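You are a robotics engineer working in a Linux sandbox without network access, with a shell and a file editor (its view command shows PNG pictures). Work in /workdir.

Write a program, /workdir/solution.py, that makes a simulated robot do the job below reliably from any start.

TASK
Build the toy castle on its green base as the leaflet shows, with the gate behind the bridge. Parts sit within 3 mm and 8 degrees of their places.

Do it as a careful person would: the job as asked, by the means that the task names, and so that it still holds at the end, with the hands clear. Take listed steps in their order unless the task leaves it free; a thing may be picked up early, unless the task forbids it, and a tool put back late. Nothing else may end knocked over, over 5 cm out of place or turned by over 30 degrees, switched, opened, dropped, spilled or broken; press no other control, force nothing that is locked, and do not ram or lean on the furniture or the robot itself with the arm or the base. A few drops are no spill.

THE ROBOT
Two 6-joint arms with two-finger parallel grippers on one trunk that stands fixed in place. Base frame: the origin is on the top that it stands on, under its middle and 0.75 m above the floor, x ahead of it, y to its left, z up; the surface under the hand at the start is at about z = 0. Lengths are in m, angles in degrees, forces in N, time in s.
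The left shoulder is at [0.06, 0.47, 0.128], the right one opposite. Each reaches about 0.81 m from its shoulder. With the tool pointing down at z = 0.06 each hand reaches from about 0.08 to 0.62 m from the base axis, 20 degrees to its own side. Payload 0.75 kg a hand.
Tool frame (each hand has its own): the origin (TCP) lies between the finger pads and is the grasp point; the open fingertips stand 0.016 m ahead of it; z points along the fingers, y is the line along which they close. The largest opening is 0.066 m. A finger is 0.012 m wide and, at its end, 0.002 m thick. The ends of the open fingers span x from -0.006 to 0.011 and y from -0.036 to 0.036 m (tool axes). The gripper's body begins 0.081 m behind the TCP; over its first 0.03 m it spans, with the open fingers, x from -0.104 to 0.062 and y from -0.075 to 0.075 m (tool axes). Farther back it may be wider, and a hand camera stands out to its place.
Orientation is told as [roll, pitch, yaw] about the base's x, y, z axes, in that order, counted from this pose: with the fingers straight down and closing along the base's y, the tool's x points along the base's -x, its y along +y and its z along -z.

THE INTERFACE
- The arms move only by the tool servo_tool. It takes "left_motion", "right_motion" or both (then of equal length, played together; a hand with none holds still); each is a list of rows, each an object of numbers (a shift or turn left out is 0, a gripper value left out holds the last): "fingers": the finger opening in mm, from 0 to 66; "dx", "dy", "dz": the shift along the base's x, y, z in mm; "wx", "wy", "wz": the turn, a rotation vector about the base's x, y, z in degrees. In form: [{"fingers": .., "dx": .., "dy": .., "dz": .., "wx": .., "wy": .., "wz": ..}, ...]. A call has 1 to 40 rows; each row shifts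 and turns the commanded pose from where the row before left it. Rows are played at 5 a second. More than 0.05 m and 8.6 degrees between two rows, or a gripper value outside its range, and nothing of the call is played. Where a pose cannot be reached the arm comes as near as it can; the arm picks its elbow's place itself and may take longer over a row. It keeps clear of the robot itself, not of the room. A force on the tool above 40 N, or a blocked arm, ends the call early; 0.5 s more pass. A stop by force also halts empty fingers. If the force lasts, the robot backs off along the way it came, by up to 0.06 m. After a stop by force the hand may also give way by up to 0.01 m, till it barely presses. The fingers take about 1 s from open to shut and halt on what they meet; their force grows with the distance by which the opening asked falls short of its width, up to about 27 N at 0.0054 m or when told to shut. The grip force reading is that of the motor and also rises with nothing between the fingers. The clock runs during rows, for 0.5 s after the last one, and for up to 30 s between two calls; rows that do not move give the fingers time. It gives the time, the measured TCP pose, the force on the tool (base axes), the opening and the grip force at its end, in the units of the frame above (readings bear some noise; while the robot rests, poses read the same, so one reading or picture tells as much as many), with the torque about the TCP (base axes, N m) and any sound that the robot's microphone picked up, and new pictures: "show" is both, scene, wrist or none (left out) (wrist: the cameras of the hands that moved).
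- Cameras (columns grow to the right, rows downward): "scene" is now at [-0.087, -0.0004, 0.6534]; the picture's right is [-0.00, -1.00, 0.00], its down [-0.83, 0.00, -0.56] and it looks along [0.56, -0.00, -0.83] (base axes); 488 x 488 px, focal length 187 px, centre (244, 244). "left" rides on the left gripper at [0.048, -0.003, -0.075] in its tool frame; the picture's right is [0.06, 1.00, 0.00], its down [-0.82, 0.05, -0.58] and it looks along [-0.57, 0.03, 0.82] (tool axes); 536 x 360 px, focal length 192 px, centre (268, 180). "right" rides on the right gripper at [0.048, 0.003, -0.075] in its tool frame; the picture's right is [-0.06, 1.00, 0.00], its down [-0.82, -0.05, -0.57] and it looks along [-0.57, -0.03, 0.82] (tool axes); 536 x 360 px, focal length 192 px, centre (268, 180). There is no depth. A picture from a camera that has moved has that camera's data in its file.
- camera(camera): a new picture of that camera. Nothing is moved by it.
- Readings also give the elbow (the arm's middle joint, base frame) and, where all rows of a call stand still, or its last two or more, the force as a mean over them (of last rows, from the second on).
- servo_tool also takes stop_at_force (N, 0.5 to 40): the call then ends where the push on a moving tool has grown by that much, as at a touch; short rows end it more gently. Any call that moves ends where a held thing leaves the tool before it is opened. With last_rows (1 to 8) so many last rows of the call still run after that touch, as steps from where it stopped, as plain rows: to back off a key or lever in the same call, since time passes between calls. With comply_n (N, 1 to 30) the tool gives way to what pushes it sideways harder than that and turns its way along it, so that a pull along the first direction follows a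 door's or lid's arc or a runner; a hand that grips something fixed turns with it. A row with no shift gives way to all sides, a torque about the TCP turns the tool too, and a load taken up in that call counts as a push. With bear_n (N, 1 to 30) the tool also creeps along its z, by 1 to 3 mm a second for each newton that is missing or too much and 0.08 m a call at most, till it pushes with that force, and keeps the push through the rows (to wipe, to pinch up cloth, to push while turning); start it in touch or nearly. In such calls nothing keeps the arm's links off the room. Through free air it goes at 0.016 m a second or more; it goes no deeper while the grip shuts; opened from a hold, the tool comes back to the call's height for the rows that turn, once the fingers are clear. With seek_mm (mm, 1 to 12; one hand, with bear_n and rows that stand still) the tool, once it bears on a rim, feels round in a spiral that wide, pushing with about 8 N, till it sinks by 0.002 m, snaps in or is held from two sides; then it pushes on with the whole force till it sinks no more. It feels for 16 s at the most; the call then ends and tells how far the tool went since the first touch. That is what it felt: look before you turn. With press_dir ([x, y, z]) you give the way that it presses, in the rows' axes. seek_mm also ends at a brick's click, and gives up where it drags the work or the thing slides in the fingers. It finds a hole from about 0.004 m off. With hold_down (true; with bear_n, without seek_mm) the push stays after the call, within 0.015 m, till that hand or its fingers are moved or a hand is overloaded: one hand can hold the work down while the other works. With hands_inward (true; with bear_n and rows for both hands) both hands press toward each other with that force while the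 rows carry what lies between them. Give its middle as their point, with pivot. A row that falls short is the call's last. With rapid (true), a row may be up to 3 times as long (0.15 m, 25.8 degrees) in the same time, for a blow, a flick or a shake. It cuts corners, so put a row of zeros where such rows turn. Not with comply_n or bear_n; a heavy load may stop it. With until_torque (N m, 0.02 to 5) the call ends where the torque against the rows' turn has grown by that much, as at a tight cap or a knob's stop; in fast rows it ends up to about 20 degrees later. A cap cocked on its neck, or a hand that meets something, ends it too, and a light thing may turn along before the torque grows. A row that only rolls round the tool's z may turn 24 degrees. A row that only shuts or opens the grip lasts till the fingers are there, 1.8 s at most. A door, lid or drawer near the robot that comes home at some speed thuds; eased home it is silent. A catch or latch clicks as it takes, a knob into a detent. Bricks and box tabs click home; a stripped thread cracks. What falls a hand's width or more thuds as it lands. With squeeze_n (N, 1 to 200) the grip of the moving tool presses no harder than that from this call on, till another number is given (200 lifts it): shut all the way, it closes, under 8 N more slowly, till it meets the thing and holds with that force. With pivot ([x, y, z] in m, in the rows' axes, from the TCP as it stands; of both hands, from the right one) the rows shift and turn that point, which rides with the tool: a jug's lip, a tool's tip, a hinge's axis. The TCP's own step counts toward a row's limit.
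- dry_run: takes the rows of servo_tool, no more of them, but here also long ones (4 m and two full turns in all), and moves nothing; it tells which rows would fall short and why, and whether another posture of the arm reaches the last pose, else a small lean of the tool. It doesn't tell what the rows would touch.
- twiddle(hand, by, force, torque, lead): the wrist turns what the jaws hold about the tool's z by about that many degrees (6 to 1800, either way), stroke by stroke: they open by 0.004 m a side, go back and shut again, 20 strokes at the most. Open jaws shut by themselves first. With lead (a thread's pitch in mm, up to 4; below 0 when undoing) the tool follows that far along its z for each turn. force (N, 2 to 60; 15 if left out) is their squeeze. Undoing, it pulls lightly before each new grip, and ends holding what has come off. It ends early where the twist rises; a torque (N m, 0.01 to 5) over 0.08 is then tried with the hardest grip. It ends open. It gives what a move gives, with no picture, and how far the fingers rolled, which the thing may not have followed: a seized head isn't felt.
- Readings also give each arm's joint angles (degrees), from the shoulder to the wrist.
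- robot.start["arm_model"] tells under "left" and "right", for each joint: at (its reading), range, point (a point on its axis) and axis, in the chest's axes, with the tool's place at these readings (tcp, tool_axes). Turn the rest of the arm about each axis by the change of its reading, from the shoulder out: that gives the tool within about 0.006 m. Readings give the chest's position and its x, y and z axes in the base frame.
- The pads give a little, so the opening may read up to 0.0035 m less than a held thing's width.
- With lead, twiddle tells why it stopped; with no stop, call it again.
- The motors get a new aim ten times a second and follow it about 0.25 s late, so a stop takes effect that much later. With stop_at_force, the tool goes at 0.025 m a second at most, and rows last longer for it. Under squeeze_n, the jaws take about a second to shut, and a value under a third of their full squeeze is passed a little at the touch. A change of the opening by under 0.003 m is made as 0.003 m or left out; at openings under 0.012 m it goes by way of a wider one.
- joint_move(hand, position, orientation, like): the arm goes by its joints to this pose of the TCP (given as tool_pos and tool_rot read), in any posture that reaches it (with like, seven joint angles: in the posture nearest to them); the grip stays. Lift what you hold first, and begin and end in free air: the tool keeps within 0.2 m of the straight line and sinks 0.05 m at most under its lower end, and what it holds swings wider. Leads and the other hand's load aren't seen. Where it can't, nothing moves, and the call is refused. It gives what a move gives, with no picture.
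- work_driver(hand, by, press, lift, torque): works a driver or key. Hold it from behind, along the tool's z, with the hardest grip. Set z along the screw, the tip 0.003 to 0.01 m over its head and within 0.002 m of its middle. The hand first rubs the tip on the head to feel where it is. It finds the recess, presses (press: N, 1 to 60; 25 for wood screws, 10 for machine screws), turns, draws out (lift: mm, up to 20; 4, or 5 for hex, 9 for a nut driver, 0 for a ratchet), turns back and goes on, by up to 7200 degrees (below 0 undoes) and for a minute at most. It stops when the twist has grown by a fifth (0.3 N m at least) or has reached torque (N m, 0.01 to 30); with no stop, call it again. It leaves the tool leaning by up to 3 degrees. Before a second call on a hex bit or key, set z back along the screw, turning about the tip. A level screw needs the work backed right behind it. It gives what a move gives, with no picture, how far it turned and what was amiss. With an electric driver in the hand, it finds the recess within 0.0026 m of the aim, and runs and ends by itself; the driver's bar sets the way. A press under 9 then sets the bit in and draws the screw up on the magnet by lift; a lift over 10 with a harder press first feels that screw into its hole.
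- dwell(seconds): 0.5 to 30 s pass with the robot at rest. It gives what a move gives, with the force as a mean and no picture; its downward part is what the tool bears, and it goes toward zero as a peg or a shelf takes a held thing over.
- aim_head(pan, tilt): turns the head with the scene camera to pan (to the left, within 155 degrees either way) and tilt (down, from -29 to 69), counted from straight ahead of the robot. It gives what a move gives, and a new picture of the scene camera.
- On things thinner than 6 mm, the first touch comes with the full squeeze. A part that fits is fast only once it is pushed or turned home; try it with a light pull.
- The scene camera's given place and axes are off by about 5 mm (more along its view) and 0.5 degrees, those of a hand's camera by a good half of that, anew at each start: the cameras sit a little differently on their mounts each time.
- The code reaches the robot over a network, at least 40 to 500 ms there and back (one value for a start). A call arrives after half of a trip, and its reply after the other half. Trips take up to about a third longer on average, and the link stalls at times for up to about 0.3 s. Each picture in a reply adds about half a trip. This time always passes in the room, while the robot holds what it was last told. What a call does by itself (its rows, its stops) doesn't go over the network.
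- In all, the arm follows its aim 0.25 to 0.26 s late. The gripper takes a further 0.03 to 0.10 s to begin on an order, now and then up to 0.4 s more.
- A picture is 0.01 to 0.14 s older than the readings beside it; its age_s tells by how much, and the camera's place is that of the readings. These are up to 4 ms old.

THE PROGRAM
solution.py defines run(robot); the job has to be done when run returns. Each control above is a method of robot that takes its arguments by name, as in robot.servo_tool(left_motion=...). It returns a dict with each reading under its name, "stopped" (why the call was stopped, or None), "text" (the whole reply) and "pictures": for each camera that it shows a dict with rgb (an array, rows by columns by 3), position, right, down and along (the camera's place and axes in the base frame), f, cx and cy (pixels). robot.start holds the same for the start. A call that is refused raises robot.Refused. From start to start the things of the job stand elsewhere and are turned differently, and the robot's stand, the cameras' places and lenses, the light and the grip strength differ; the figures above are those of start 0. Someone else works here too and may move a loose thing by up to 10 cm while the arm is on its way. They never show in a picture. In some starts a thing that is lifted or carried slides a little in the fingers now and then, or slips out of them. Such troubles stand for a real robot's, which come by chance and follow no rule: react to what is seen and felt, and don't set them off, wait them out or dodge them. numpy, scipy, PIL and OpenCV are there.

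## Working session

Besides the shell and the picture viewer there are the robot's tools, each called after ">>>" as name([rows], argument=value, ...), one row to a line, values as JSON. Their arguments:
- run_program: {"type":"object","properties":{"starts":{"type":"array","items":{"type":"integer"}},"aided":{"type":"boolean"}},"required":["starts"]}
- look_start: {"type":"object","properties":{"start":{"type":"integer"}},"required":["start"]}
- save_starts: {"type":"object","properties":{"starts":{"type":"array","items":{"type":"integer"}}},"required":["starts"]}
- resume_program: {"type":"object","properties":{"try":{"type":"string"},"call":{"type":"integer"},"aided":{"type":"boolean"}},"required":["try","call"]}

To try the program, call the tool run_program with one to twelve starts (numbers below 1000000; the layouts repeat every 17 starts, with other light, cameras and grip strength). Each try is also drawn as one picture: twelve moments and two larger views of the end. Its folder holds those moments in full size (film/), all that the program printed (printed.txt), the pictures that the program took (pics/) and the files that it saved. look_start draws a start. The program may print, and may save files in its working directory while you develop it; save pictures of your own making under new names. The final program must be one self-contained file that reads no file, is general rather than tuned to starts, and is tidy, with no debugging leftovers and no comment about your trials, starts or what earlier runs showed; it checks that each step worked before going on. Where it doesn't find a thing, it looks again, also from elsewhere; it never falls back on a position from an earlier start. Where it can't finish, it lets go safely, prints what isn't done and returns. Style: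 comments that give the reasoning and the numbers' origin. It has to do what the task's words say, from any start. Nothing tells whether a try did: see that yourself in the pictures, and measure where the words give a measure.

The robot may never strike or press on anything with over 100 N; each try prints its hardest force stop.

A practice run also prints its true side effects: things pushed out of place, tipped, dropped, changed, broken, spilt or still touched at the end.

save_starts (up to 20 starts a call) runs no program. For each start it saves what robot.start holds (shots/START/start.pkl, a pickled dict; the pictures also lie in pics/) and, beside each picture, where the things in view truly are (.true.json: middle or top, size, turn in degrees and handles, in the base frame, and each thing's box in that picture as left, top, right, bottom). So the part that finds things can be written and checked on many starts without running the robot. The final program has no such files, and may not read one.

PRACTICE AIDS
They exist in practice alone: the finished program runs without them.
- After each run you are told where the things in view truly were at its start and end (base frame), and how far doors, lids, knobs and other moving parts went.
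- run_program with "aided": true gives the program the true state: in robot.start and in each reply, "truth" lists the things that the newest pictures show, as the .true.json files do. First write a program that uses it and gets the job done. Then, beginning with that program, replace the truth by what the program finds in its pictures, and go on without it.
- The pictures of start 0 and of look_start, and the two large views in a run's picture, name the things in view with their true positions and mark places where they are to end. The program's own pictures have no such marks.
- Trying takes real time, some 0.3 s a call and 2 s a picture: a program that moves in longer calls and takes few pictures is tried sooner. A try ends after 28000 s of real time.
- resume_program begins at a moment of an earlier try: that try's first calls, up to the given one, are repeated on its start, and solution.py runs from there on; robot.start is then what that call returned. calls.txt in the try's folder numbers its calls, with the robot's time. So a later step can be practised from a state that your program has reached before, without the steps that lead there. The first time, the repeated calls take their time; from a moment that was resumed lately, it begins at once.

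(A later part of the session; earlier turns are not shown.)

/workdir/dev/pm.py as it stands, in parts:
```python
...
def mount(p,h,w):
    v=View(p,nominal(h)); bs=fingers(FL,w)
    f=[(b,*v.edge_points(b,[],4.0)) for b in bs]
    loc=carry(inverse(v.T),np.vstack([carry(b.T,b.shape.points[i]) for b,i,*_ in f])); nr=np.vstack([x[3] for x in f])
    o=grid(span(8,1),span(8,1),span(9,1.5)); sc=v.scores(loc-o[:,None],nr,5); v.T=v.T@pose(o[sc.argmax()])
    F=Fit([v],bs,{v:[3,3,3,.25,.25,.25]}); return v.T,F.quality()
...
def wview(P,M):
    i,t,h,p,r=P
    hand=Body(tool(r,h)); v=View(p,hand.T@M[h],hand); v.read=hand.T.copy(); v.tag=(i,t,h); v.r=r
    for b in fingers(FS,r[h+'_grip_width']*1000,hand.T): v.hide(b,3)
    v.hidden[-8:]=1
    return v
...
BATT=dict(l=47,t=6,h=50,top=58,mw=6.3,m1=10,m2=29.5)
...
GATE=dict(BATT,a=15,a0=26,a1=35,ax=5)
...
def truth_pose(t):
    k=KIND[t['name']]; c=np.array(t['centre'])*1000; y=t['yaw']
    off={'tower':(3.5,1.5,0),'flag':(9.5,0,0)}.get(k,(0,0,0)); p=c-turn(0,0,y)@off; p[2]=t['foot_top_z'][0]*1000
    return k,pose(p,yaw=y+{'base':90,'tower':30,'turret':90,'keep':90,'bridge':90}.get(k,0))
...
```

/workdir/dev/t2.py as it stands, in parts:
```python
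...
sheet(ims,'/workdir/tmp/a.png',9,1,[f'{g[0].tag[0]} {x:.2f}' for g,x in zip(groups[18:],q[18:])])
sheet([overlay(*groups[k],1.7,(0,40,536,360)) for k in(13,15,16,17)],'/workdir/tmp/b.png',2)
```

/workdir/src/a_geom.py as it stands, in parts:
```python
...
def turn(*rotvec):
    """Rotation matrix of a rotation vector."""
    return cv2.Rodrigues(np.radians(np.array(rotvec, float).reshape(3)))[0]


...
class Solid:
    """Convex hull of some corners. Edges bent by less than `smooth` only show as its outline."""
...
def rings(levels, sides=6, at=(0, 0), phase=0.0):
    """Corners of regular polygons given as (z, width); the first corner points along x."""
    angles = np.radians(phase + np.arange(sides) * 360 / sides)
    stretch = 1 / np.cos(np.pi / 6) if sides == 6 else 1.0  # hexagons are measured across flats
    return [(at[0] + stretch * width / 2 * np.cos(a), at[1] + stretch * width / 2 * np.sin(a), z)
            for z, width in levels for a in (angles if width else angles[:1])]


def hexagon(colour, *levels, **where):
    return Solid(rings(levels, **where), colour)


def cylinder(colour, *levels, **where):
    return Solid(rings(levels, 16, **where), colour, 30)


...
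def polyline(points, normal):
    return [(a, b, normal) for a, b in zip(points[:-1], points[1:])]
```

View /workdir/tmp/a.png

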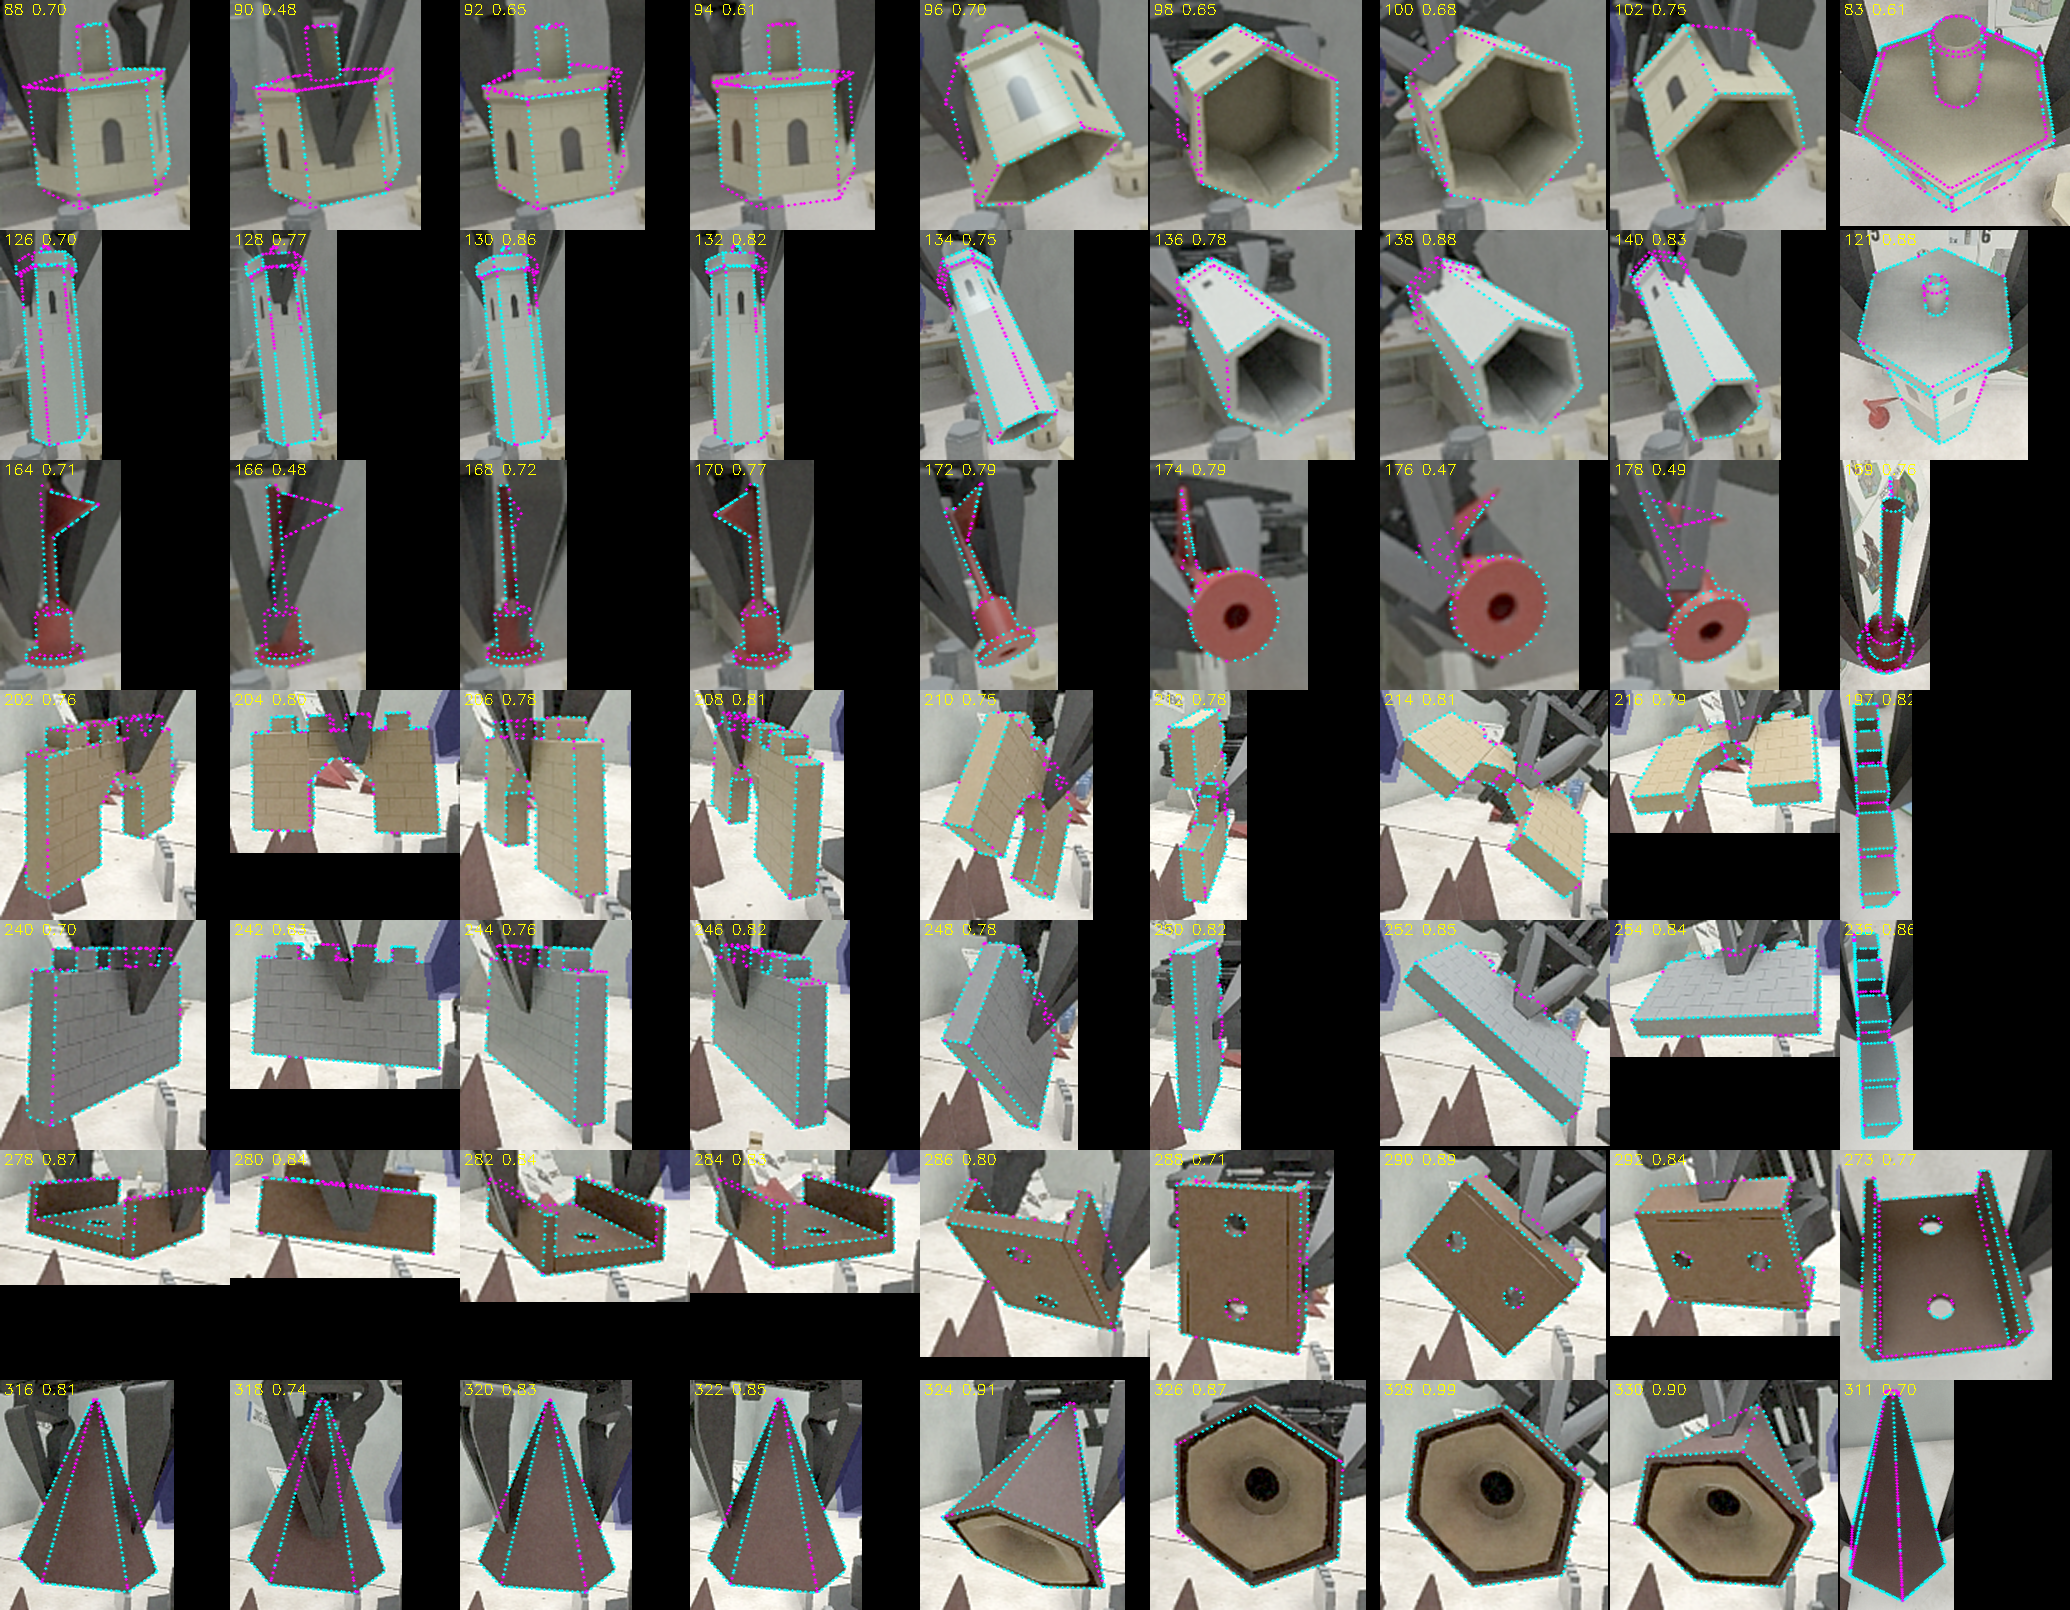

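```bash
cd /workdir/dev; cat >> pm.py <<'E'
def windows(r,hw,z0,z1):
    li=[]
    for k in range(6):
        R=turn(0,0,30+60*k); o=[(hw*np.cos(a),z1+hw*np.sin(a)) for a in np.radians(np.arange(0,181,45))]
        o=[(hw,z0)]+o+[(-hw,z0),(hw,z0)]; li+=polyline([R@[r,y,z] for y,z in o],R[:,0])
    return li
def mouth(w,sides=6,z=0):
    c=rings([(z,w)],sides); return polyline(c+c[:1],(0,0,-1))
_t,_k,_f=turret,keep,flag
def turret(P): return _t(P)[0],windows(P.w/2,P.ww,P.w0,P.w1)+mouth(P.iw)
def keep(P): return _k(P)[0],windows(P.w/2,P.ww,P.w0,P.w1)+mouth(P.iw)
def flag(P): return [cylinder('red',(0,P.dw),(P.dz,P.dw)),cylinder('red',(P.dz,P.sw),(P.st,P.sw)),cylinder('red',(P.st,P.pw),(P.top,P.pw)),
            Solid([(x,y,z) for x,z in((1.5,P.f0),(1.5,P.f1),(P.fx,P.fz)) for y in(-0.6,0.6)],'red')],mouth(P.iw,12)
TURRET=dict(w=52,h=40,cw=56,ct=45,pw=13.7,pz=67,pt=69,ptw=11,ww=4.5,w0=11,w1=24,iw=46)
KEEP=dict(w=34.2,h=119.5,cw=40.2,ct=127.8,pw=6,pz=138,pt=140,ptw=3.6,ww=3,w0=94,w1=106,iw=28)
FLAG=dict(dw=23.4,dz=3,sw=14.4,st=18,pw=4.8,top=70,f0=47.5,f1=68,fx=30.4,fz=58,iw=7.5)
def bridge(P):
    so=[box('brown',(-P.dl,P.dl),(-P.i,P.i),(0,P.d))]+[box('brown',(-P.l,P.l),(s*P.i,s*P.o),(0,P.h)) for s in(-1,1)]
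    li=[]
    for x in(-P.hx,P.hx):
        for z,n in((P.d,1),(0,-1)):
            c=rings([(z,P.hw)],12,(x,0)); li+=polyline(c+c[:1],(0,0,n))
    return so,li
BRIDGE=dict(l=28,dl=27.5,i=18.3,o=21.8,d=5.2,h=17.5,hx=15,hw=7.7)
def roof(P): return [hexagon('dark',(0,P.w),(P.top,P.tw))],mouth(P.iw,12,0.01)[:0]
ROOF=dict(w=70.5,top=99,tw=3.5)
TOWER=dict(w=52,h=61.8,pw=44.7,pz=67.8,pt=70,ptw=40.9,rx=32.9,ri=6.7,ro=9.2,rz=49,rt=55,fl=1)
BATT.update(t=5.9,mw=6,m1=10.15,m2=30.4); GATE.update(t=5.9,mw=6,m1=10.15,m2=30.4,a=16.5,a0=24,a1=36,ax=4.3)
E
sed -i "s/^sheet(ims,'\/workdir\/tmp\/a.png',9,1,.*/sheet(ims[:18]+ims[45:54],'\/workdir\/tmp\/a.png',9,1)/; s/for k in(13,15,16,17)\],'\/workdir\/tmp\/b.png',2)/for k in(13,15)]+[overlay(*groups[15],5,(354,250,536,360),0.5),overlay(*groups[13],5,(0,150,182,260),0.5)],'\/workdir\/tmp\/b.png',2)/; s/1.7,(0,40,536,360)/1.7,(0,150,536,360)/" t2.py; time python3 t2.py | tail -12; python3 -c "
import cv2,numpy as np
a=cv2.imread('/workdir/tmp/a.png');b=cv2.imread('/workdir/tmp/b.png');W=max(a.shape[1],b.shape[1])
cv2.imwrite('/workdir/tmp/c.png',np.vstack([cv2.copyMakeBorder(x,0,0,0,W-x.shape[1],0) for x in(a,b[550:])]))"
```

```text
Traceback (most recent call last):
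  File "/workdir/dev/t2.py", line 4, in <module>
    PS={k:PShape(getattr(pm,k),getattr(pm,k.upper()),[x for x in getattr(pm,k.upper()) if x not in fix[k]],spacing=2 if k=='base' else 1.2) for k in fix}
          ~~~~~~^^^^^^^^^^^^^^^^^^^^^^^^^^^^^^^^^^^^^^^^^^^^^^^^^^^^^^^^^^^^^^^^^^^^^^^^^^^^^^^^^^^^^^^^^^^^^^^^^^^^^^^^^^^^^^^^^^^^^^^^^^^
  File "/workdir/dev/cal.py", line 19, in __init__
    s.fn,s.P,s.spacing=fn,D(P),spacing; s.free=list(P) if free is None else free; s.P0=dict(P); s.build()
                                                                                                ~~~~~~~^^
  File "/workdir/dev/cal.py", line 21, in build
    so,li=s.fn(s.P); s.shape=Shape(so,li,s.spacing); A=allpts(s.fn,s.P)
          ~~~~^^^^^
  File "/workdir/dev/pm.py", line 135, in roof
    def roof(P): return [hexagon('dark',(0,P.w),(P.top,P.tw))],mouth(P.iw,12,0.01)[:0]
                                                                     ^^^^
KeyError: 'iw'

real	0m1.167s
user	0m1.251s
sys	0m0.109s
```

View /workdir/tmp/c.png

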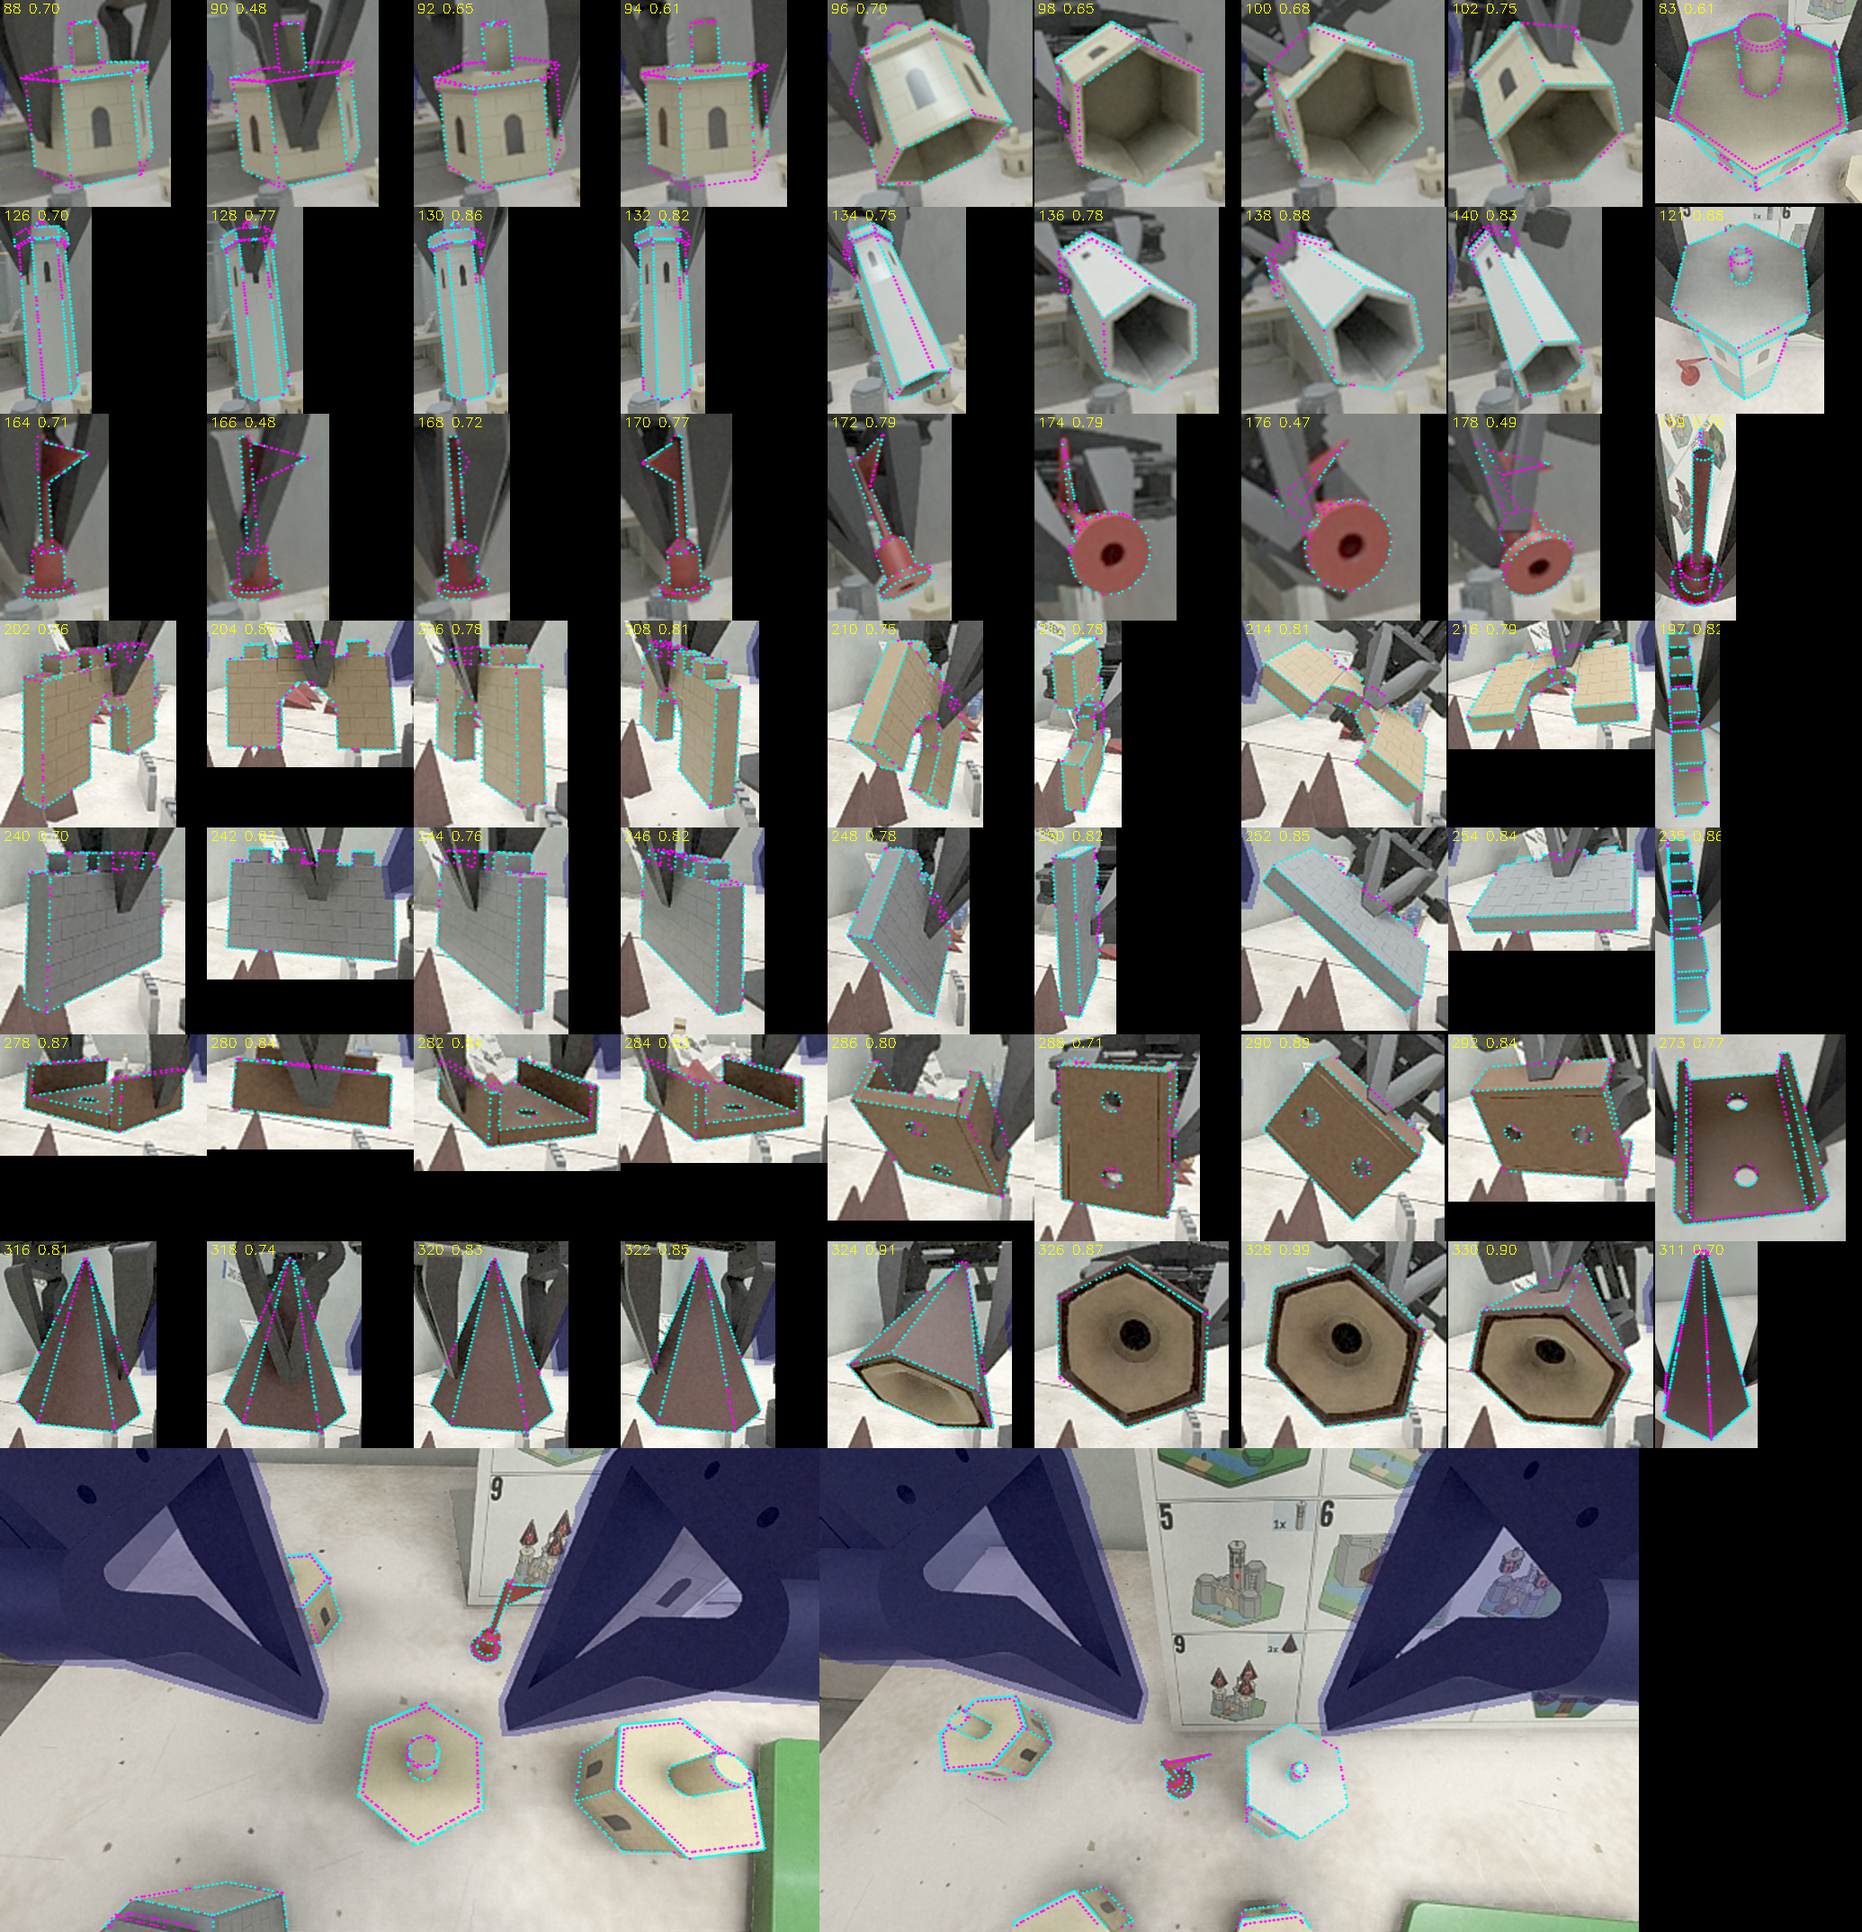

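```bash
cd /workdir/dev; sed -i 's/,mouth(P.iw,12,0.01)\[:0\]/,[]/' pm.py; time python3 t2.py | tail -12; python3 -c "
import cv2,numpy as np
a=cv2.imread('/workdir/tmp/a.png');b=cv2.imread('/workdir/tmp/b.png');W=max(a.shape[1],b.shape[1])
cv2.imwrite('/workdir/tmp/c.png',cv2.resize(np.vstack([cv2.copyMakeBorder(x,0,0,0,W-x.shape[1],0) for x in(a,b[550:])]),None,fx=.8,fy=.8,interpolation=cv2.INTER_AREA))"
```

```text
(25, 'keep', 'left') 0.7693300305497995 [ 1.03  3.64 -0.04  0.44  1.93  0.7 ]
tower w=52.07(0.07), h=61.82(0.07), pw=44.76(0.06), pz=67.79(0.07), ptw=40.90(0.06), rx=32.82(0.07), ri=6.69(0.06), ro=9.52(0.08), rz=49.02(3.00), rt=55.32(0.16), fl=0.01(0.09)
turret w=52.26(0.05), h=39.88(0.06), cw=56.14(0.06), ct=45.00(0.05), pw=13.71(0.07), pz=67.76(0.16), ptw=11.23(0.15), ww=3.94(0.03), w0=9.93(0.07), w1=23.17(0.10), iw=46.82(0.13)
keep w=34.16(0.06), h=118.85(0.15), cw=40.18(0.14), ct=127.85(0.14), pw=6.02(0.23), pz=135.01(0.96), ptw=3.36(0.26), ww=2.25(0.10), w0=93.41(0.53), w1=108.49(0.51), iw=28.71(0.15)
flag dw=23.18(0.21), dz=3.16(0.15), sw=14.46(0.15), st=17.92(0.24), pw=4.74(0.09), f0=47.97(0.46), f1=67.68(0.35), fx=29.98(0.66), fz=58.21(0.28), iw=6.79(0.22)
batt t=5.88(0.02), h=50.17(0.22), top=57.91(0.19), mw=6.00(0.04), m1=10.24(0.07), m2=30.51(0.07)
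gate t=5.88(0.02), h=49.76(0.18), top=57.92(0.18), mw=6.03(0.04), m1=10.08(0.08), m2=30.19(0.07), a=16.50(0.07), a0=23.78(0.20), a1=35.81(0.24), ax=4.26(0.15)
bridge dl=28.05(0.06), i=18.28(0.04), o=21.80(0.05), d=5.18(0.06), h=17.24(0.08), hx=15.14(0.10), hw=7.72(0.14)
roof w=70.41(0.13), tw=4.02(0.09)
[0.87 0.9  0.8  0.8  0.88 0.88 0.9  0.87 0.81 0.89 0.63 0.55 0.67 0.79 0.82 0.8  0.84 0.81 0.75 0.62 0.81 0.82 0.69 0.61 0.79 0.77 0.8  0.68 0.72 0.84 0.79 0.71 0.81
 0.84 0.79 0.84 0.67 0.5  0.75 0.78 0.78 0.76 0.74 0.55 0.76 0.75 0.79 0.77 0.78 0.74 0.77 0.8  0.78 0.81 0.69 0.83 0.74 0.82 0.77 0.83 0.85 0.85 0.86 0.82 0.89 0.78
 0.77 0.78 0.72 0.88 0.82 0.75 0.81 0.74 0.84 0.85 0.91 0.9  0.99 0.9  0.74]
real	0m48.619s
user	0m48.995s
sys	0m1.363s
```

```bash
cd /workdir; ls -la . src dev runs tmp; cat src/a_geom.py
```

```text
.:
total 64
drwxr-xr-x  9 agent agent 4096 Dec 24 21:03 .
drwxr-xr-x 22 root  root  4096 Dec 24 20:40 ..
drwxr-xr-x  2 agent agent 4096 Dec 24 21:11 dev
-rw-r--r--  1 agent agent 1647 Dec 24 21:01 ld.py
-rw-r--r--  1 agent agent  760 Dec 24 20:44 mont.py
drwxr-xr-x  2 agent agent 4096 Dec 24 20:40 pics
drwxr-xr-x  5 agent agent 4096 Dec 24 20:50 runs
drwxr-xr-x 19 agent agent 4096 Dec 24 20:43 shots
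-rw-r--r--  1 agent agent  805 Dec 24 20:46 show.py
-rw-r--r--  1 agent agent 6625 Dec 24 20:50 solution.py
drwxr-xr-x  2 agent agent 4096 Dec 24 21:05 src
drwxr-xr-x  3 agent agent 4096 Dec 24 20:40 start0
-rw-r--r--  1 agent agent  584 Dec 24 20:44 tab.py
drwxr-xr-x  2 agent agent 4096 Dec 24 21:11 tmp

dev:
total 56
drwxr-xr-x 2 agent agent 4096 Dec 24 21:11 .
drwxr-xr-x 9 agent agent 4096 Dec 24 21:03 ..
-rw-r--r-- 1 agent agent 5159 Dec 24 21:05 cal.py
-rw-r--r-- 1 agent agent 2195 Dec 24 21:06 cal_finger.py
-rw-r--r-- 1 agent agent 1790 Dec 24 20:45 e1.py
-rw-r--r-- 1 agent agent 3625 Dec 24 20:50 e2.py
-rw-r--r-- 1 agent agent 8648 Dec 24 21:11 pm.py
-rw-r--r-- 1 agent agent  946 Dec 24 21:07 t1.py
-rw-r--r-- 1 agent agent 2181 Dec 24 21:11 t2.py
-rw-r--r-- 1 agent agent 1673 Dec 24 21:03 tri.py
-rw-r--r-- 1 agent agent 3000 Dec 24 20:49 xlib.py

runs:
total 20
drwxr-xr-x 5 agent agent 4096 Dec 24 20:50 .
drwxr-xr-x 9 agent agent 4096 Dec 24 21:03 ..
drwxr-xr-x 3 agent agent 4096 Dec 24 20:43 002_start1
drwxr-xr-x 4 agent agent 4096 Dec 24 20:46 003_start1
drwxr-xr-x 4 agent agent 4096 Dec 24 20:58 004_start1

src:
total 32
drwxr-xr-x 2 agent agent  4096 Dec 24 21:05 .
drwxr-xr-x 9 agent agent  4096 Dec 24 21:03 ..
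-rw-r--r-- 1 agent agent  7104 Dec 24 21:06 a_geom.py
-rw-r--r-- 1 agent agent 14138 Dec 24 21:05 c_vision.py

tmp:
total 15444
drwxr-xr-x 2 agent agent    4096 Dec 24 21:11 .
drwxr-xr-x 9 agent agent    4096 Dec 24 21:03 ..
-rw-r--r-- 1 agent agent 1813291 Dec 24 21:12 a.png
-rw-r--r-- 1 agent agent 1672106 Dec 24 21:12 b.png
-rw-r--r-- 1 agent agent 1848422 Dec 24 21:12 c.png
-rw-r--r-- 1 agent agent 3572939 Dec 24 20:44 m0.png
-rw-r--r-- 1 agent agent 3732466 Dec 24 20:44 m1.png
-rw-r--r-- 1 agent agent 3118128 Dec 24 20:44 m2.png
-rw-r--r-- 1 agent agent   31395 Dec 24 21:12 t2.pkl
import itertools

import cv2
import numpy as np
from scipy.spatial import ConvexHull, cKDTree
from scipy.spatial.transform import Rotation

# ---------------------------------------------------------------------------------------------
# Poses. Lengths are in mm and angles in degrees throughout; a pose is a 4 x 4 matrix.
# ---------------------------------------------------------------------------------------------

UP = np.array([0.0, 0.0, 1.0])


def turn(*rotvec):
    """Rotation matrix of a rotation vector."""
    return cv2.Rodrigues(np.radians(np.array(rotvec, float).reshape(3)))[0]


def rotvec(R):
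    return np.degrees(Rotation.from_matrix(R[:3, :3]).as_rotvec())


def pose(p=(0, 0, 0), R=None, yaw=0.0):
    T = np.eye(4)
    T[:3, :3] = turn(0, 0, yaw) if R is None else R
    T[:3, 3] = p
    return T


def inverse(T):
    return pose(-T[:3, :3].T @ T[:3, 3], T[:3, :3].T)


def carry(T, points):
    return np.asarray(points, float) @ T[:3, :3].T + T[:3, 3]


def shifted(T, shift):
    return pose(T[:3, 3] + shift, T[:3, :3])


def nudge(step, pivot):
    """The motion that turns by step[3:] about the pivot and then shifts by step[:3]."""
    R = turn(step[3:])
    return pose(pivot + step[:3] - R @ pivot, R)


def offset(A, B):
    """Shift and turn that lead from pose A to pose B, as six numbers."""
    return np.r_[B[:3, 3] - A[:3, 3], rotvec(B[:3, :3] @ A[:3, :3].T)]


def between(A, B, share):
    return nudge(share * offset(A, B), A[:3, 3]) @ A


def norm(v):
    return float(np.linalg.norm(v))


def unit(v):
    return v / np.maximum(np.linalg.norm(v, axis=-1, keepdims=True), 1e-9)


def yaw_of(T):
    return float(np.degrees(np.arctan2(T[1, 0], T[0, 0])))


def lean_of(T):
    return float(np.degrees(np.arccos(np.clip(T[2, 2], -1, 1))))


# ---------------------------------------------------------------------------------------------
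# Shapes: unions of convex solids, with points along their edges to look for in the pictures.
# ---------------------------------------------------------------------------------------------

class Solid:
    """Convex hull of some corners. Edges bent by less than `smooth` only show as its outline."""

    def __init__(self, corners, colour, smooth=0.0):
        self.corners = np.asarray(corners, float)
        self.colour, self.smooth = colour, smooth
        planes = []
        for plane in ConvexHull(self.corners).equations:
            if not any(np.allclose(plane, known, atol=1e-5) for known in planes):
                planes.append(plane)
        self.planes = np.array(planes)
        self.middle = (self.corners.min(0) + self.corners.max(0)) / 2
        self.radius = np.linalg.norm(self.corners - self.middle, axis=1).max()

    def distance(self, points):
        """Signed distance, exact in front of a face and a little short near edges."""
        return (points @ self.planes[:, :3].T + self.planes[:, 3]).max(-1)

    def edges(self):
        on = np.abs(self.corners @ self.planes[:, :3].T + self.planes[:, 3]) < 1e-4
        for i, j in itertools.combinations(range(len(self.corners)), 2):
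            faces = np.flatnonzero(on[i] & on[j])
            if len(faces) == 2:
                left, right = self.planes[faces, :3]
                soft = left @ right > np.cos(np.radians(self.smooth))
                yield self.corners[i], self.corners[j], left, right, soft


class Shape:
    """Solids plus painted lines (start, end, normal of the face that bears them)."""

    def __init__(self, solids, lines=(), spacing=2.0):
        self.solids = solids
        lines = np.array(lines, float).reshape(-1, 3, 3)
        self.corners = np.vstack([s.corners for s in solids] or lines[:, :2])
        self.middle = (self.corners.min(0) + self.corners.max(0)) / 2
        self.radius = np.linalg.norm(self.corners - self.middle, axis=1).max()
        edges = [edge for solid in solids for edge in solid.edges()]
        edges += [(a, b, n, n, False) for a, b, n in lines]
        rows = []
        for k, (a, b, left, right, soft) in enumerate(edges):
            count = max(1, round(norm(b - a) / spacing))
            for share in (np.arange(count) + 0.5) / count:
                rows.append([*(a + share * (b - a)), *(b - a) / count, *left, *right, soft, k])
        rows = np.array(rows)
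        # Probe a small circle round each point. Where solids meet flush, or the point is buried,
        # there is no edge to see; elsewhere the free probes tell the way out of the material.
        along = unit(rows[:, 3:6])
        angles = np.radians(np.arange(24) * 15 + 4)[:, None, None]
        circle = np.cos(angles) * rows[:, 6:9] + np.sin(angles) * np.cross(along, rows[:, 6:9])
        free = self.distance(rows[:, :3] + 0.1 * circle) > 0
        painted = (rows[:, 6:9] == rows[:, 9:12]).all(1)
        real = (free.sum(0) > 1) & ((free.sum(0) != 12) | painted)
        rows = rows[real]
        self.points, self.steps = rows[:, :3], rows[:, 3:6]
        self.left, self.right = rows[:, 6:9], rows[:, 9:12]
        self.soft, self.edge = rows[:, 12] > 0, rows[:, 13].astype(int)
        self.out = unit((circle * free[..., None]).sum(0) + 1e-3 * circle[0])[real]

    def distance(self, points):
        distance = np.full(points.shape[:-1], np.inf)
        for solid in self.solids:
            distance = np.minimum(distance, solid.distance(points))
        return distance

    def cast(self, eye, rays):
        """Where each ray eye + t * ray first meets the shape: t, or infinity, and the solid."""
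        depth, which = np.full(len(rays), np.inf), np.full(len(rays), -1)
        ways = unit(rays)
        for k, solid in enumerate(self.solids):
            to = solid.middle - eye
            near = np.flatnonzero(to @ to - np.maximum(ways @ to, 0) ** 2 < solid.radius ** 2)
            if near.size:
                rate = rays[near] @ solid.planes[:, :3].T
                rate[rate == 0] = 1e-12
                t = -(solid.planes[:, :3] @ eye + solid.planes[:, 3]) / rate
                enter = np.where(rate < 0, t, 0).max(1)
                hit = (enter < np.where(rate > 0, t, np.inf).min(1)) & (enter < depth[near])
                depth[near[hit]], which[near[hit]] = enter[hit], k
        return depth, which


def rings(levels, sides=6, at=(0, 0), phase=0.0):
    """Corners of regular polygons given as (z, width); the first corner points along x."""
    angles = np.radians(phase + np.arange(sides) * 360 / sides)
    stretch = 1 / np.cos(np.pi / 6) if sides == 6 else 1.0  # hexagons are measured across flats
    return [(at[0] + stretch * width / 2 * np.cos(a), at[1] + stretch * width / 2 * np.sin(a), z)
            for z, width in levels for a in (angles if width else angles[:1])]


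def hexagon(colour, *levels, **where):
    return Solid(rings(levels, **where), colour)


def cylinder(colour, *levels, **where):
    return Solid(rings(levels, 16, **where), colour, 30)


def box(colour, xs, ys, zs):
    return Solid(list(itertools.product(xs, ys, zs)), colour)


def polyline(points, normal):
    return [(a, b, normal) for a, b in zip(points[:-1], points[1:])]
```

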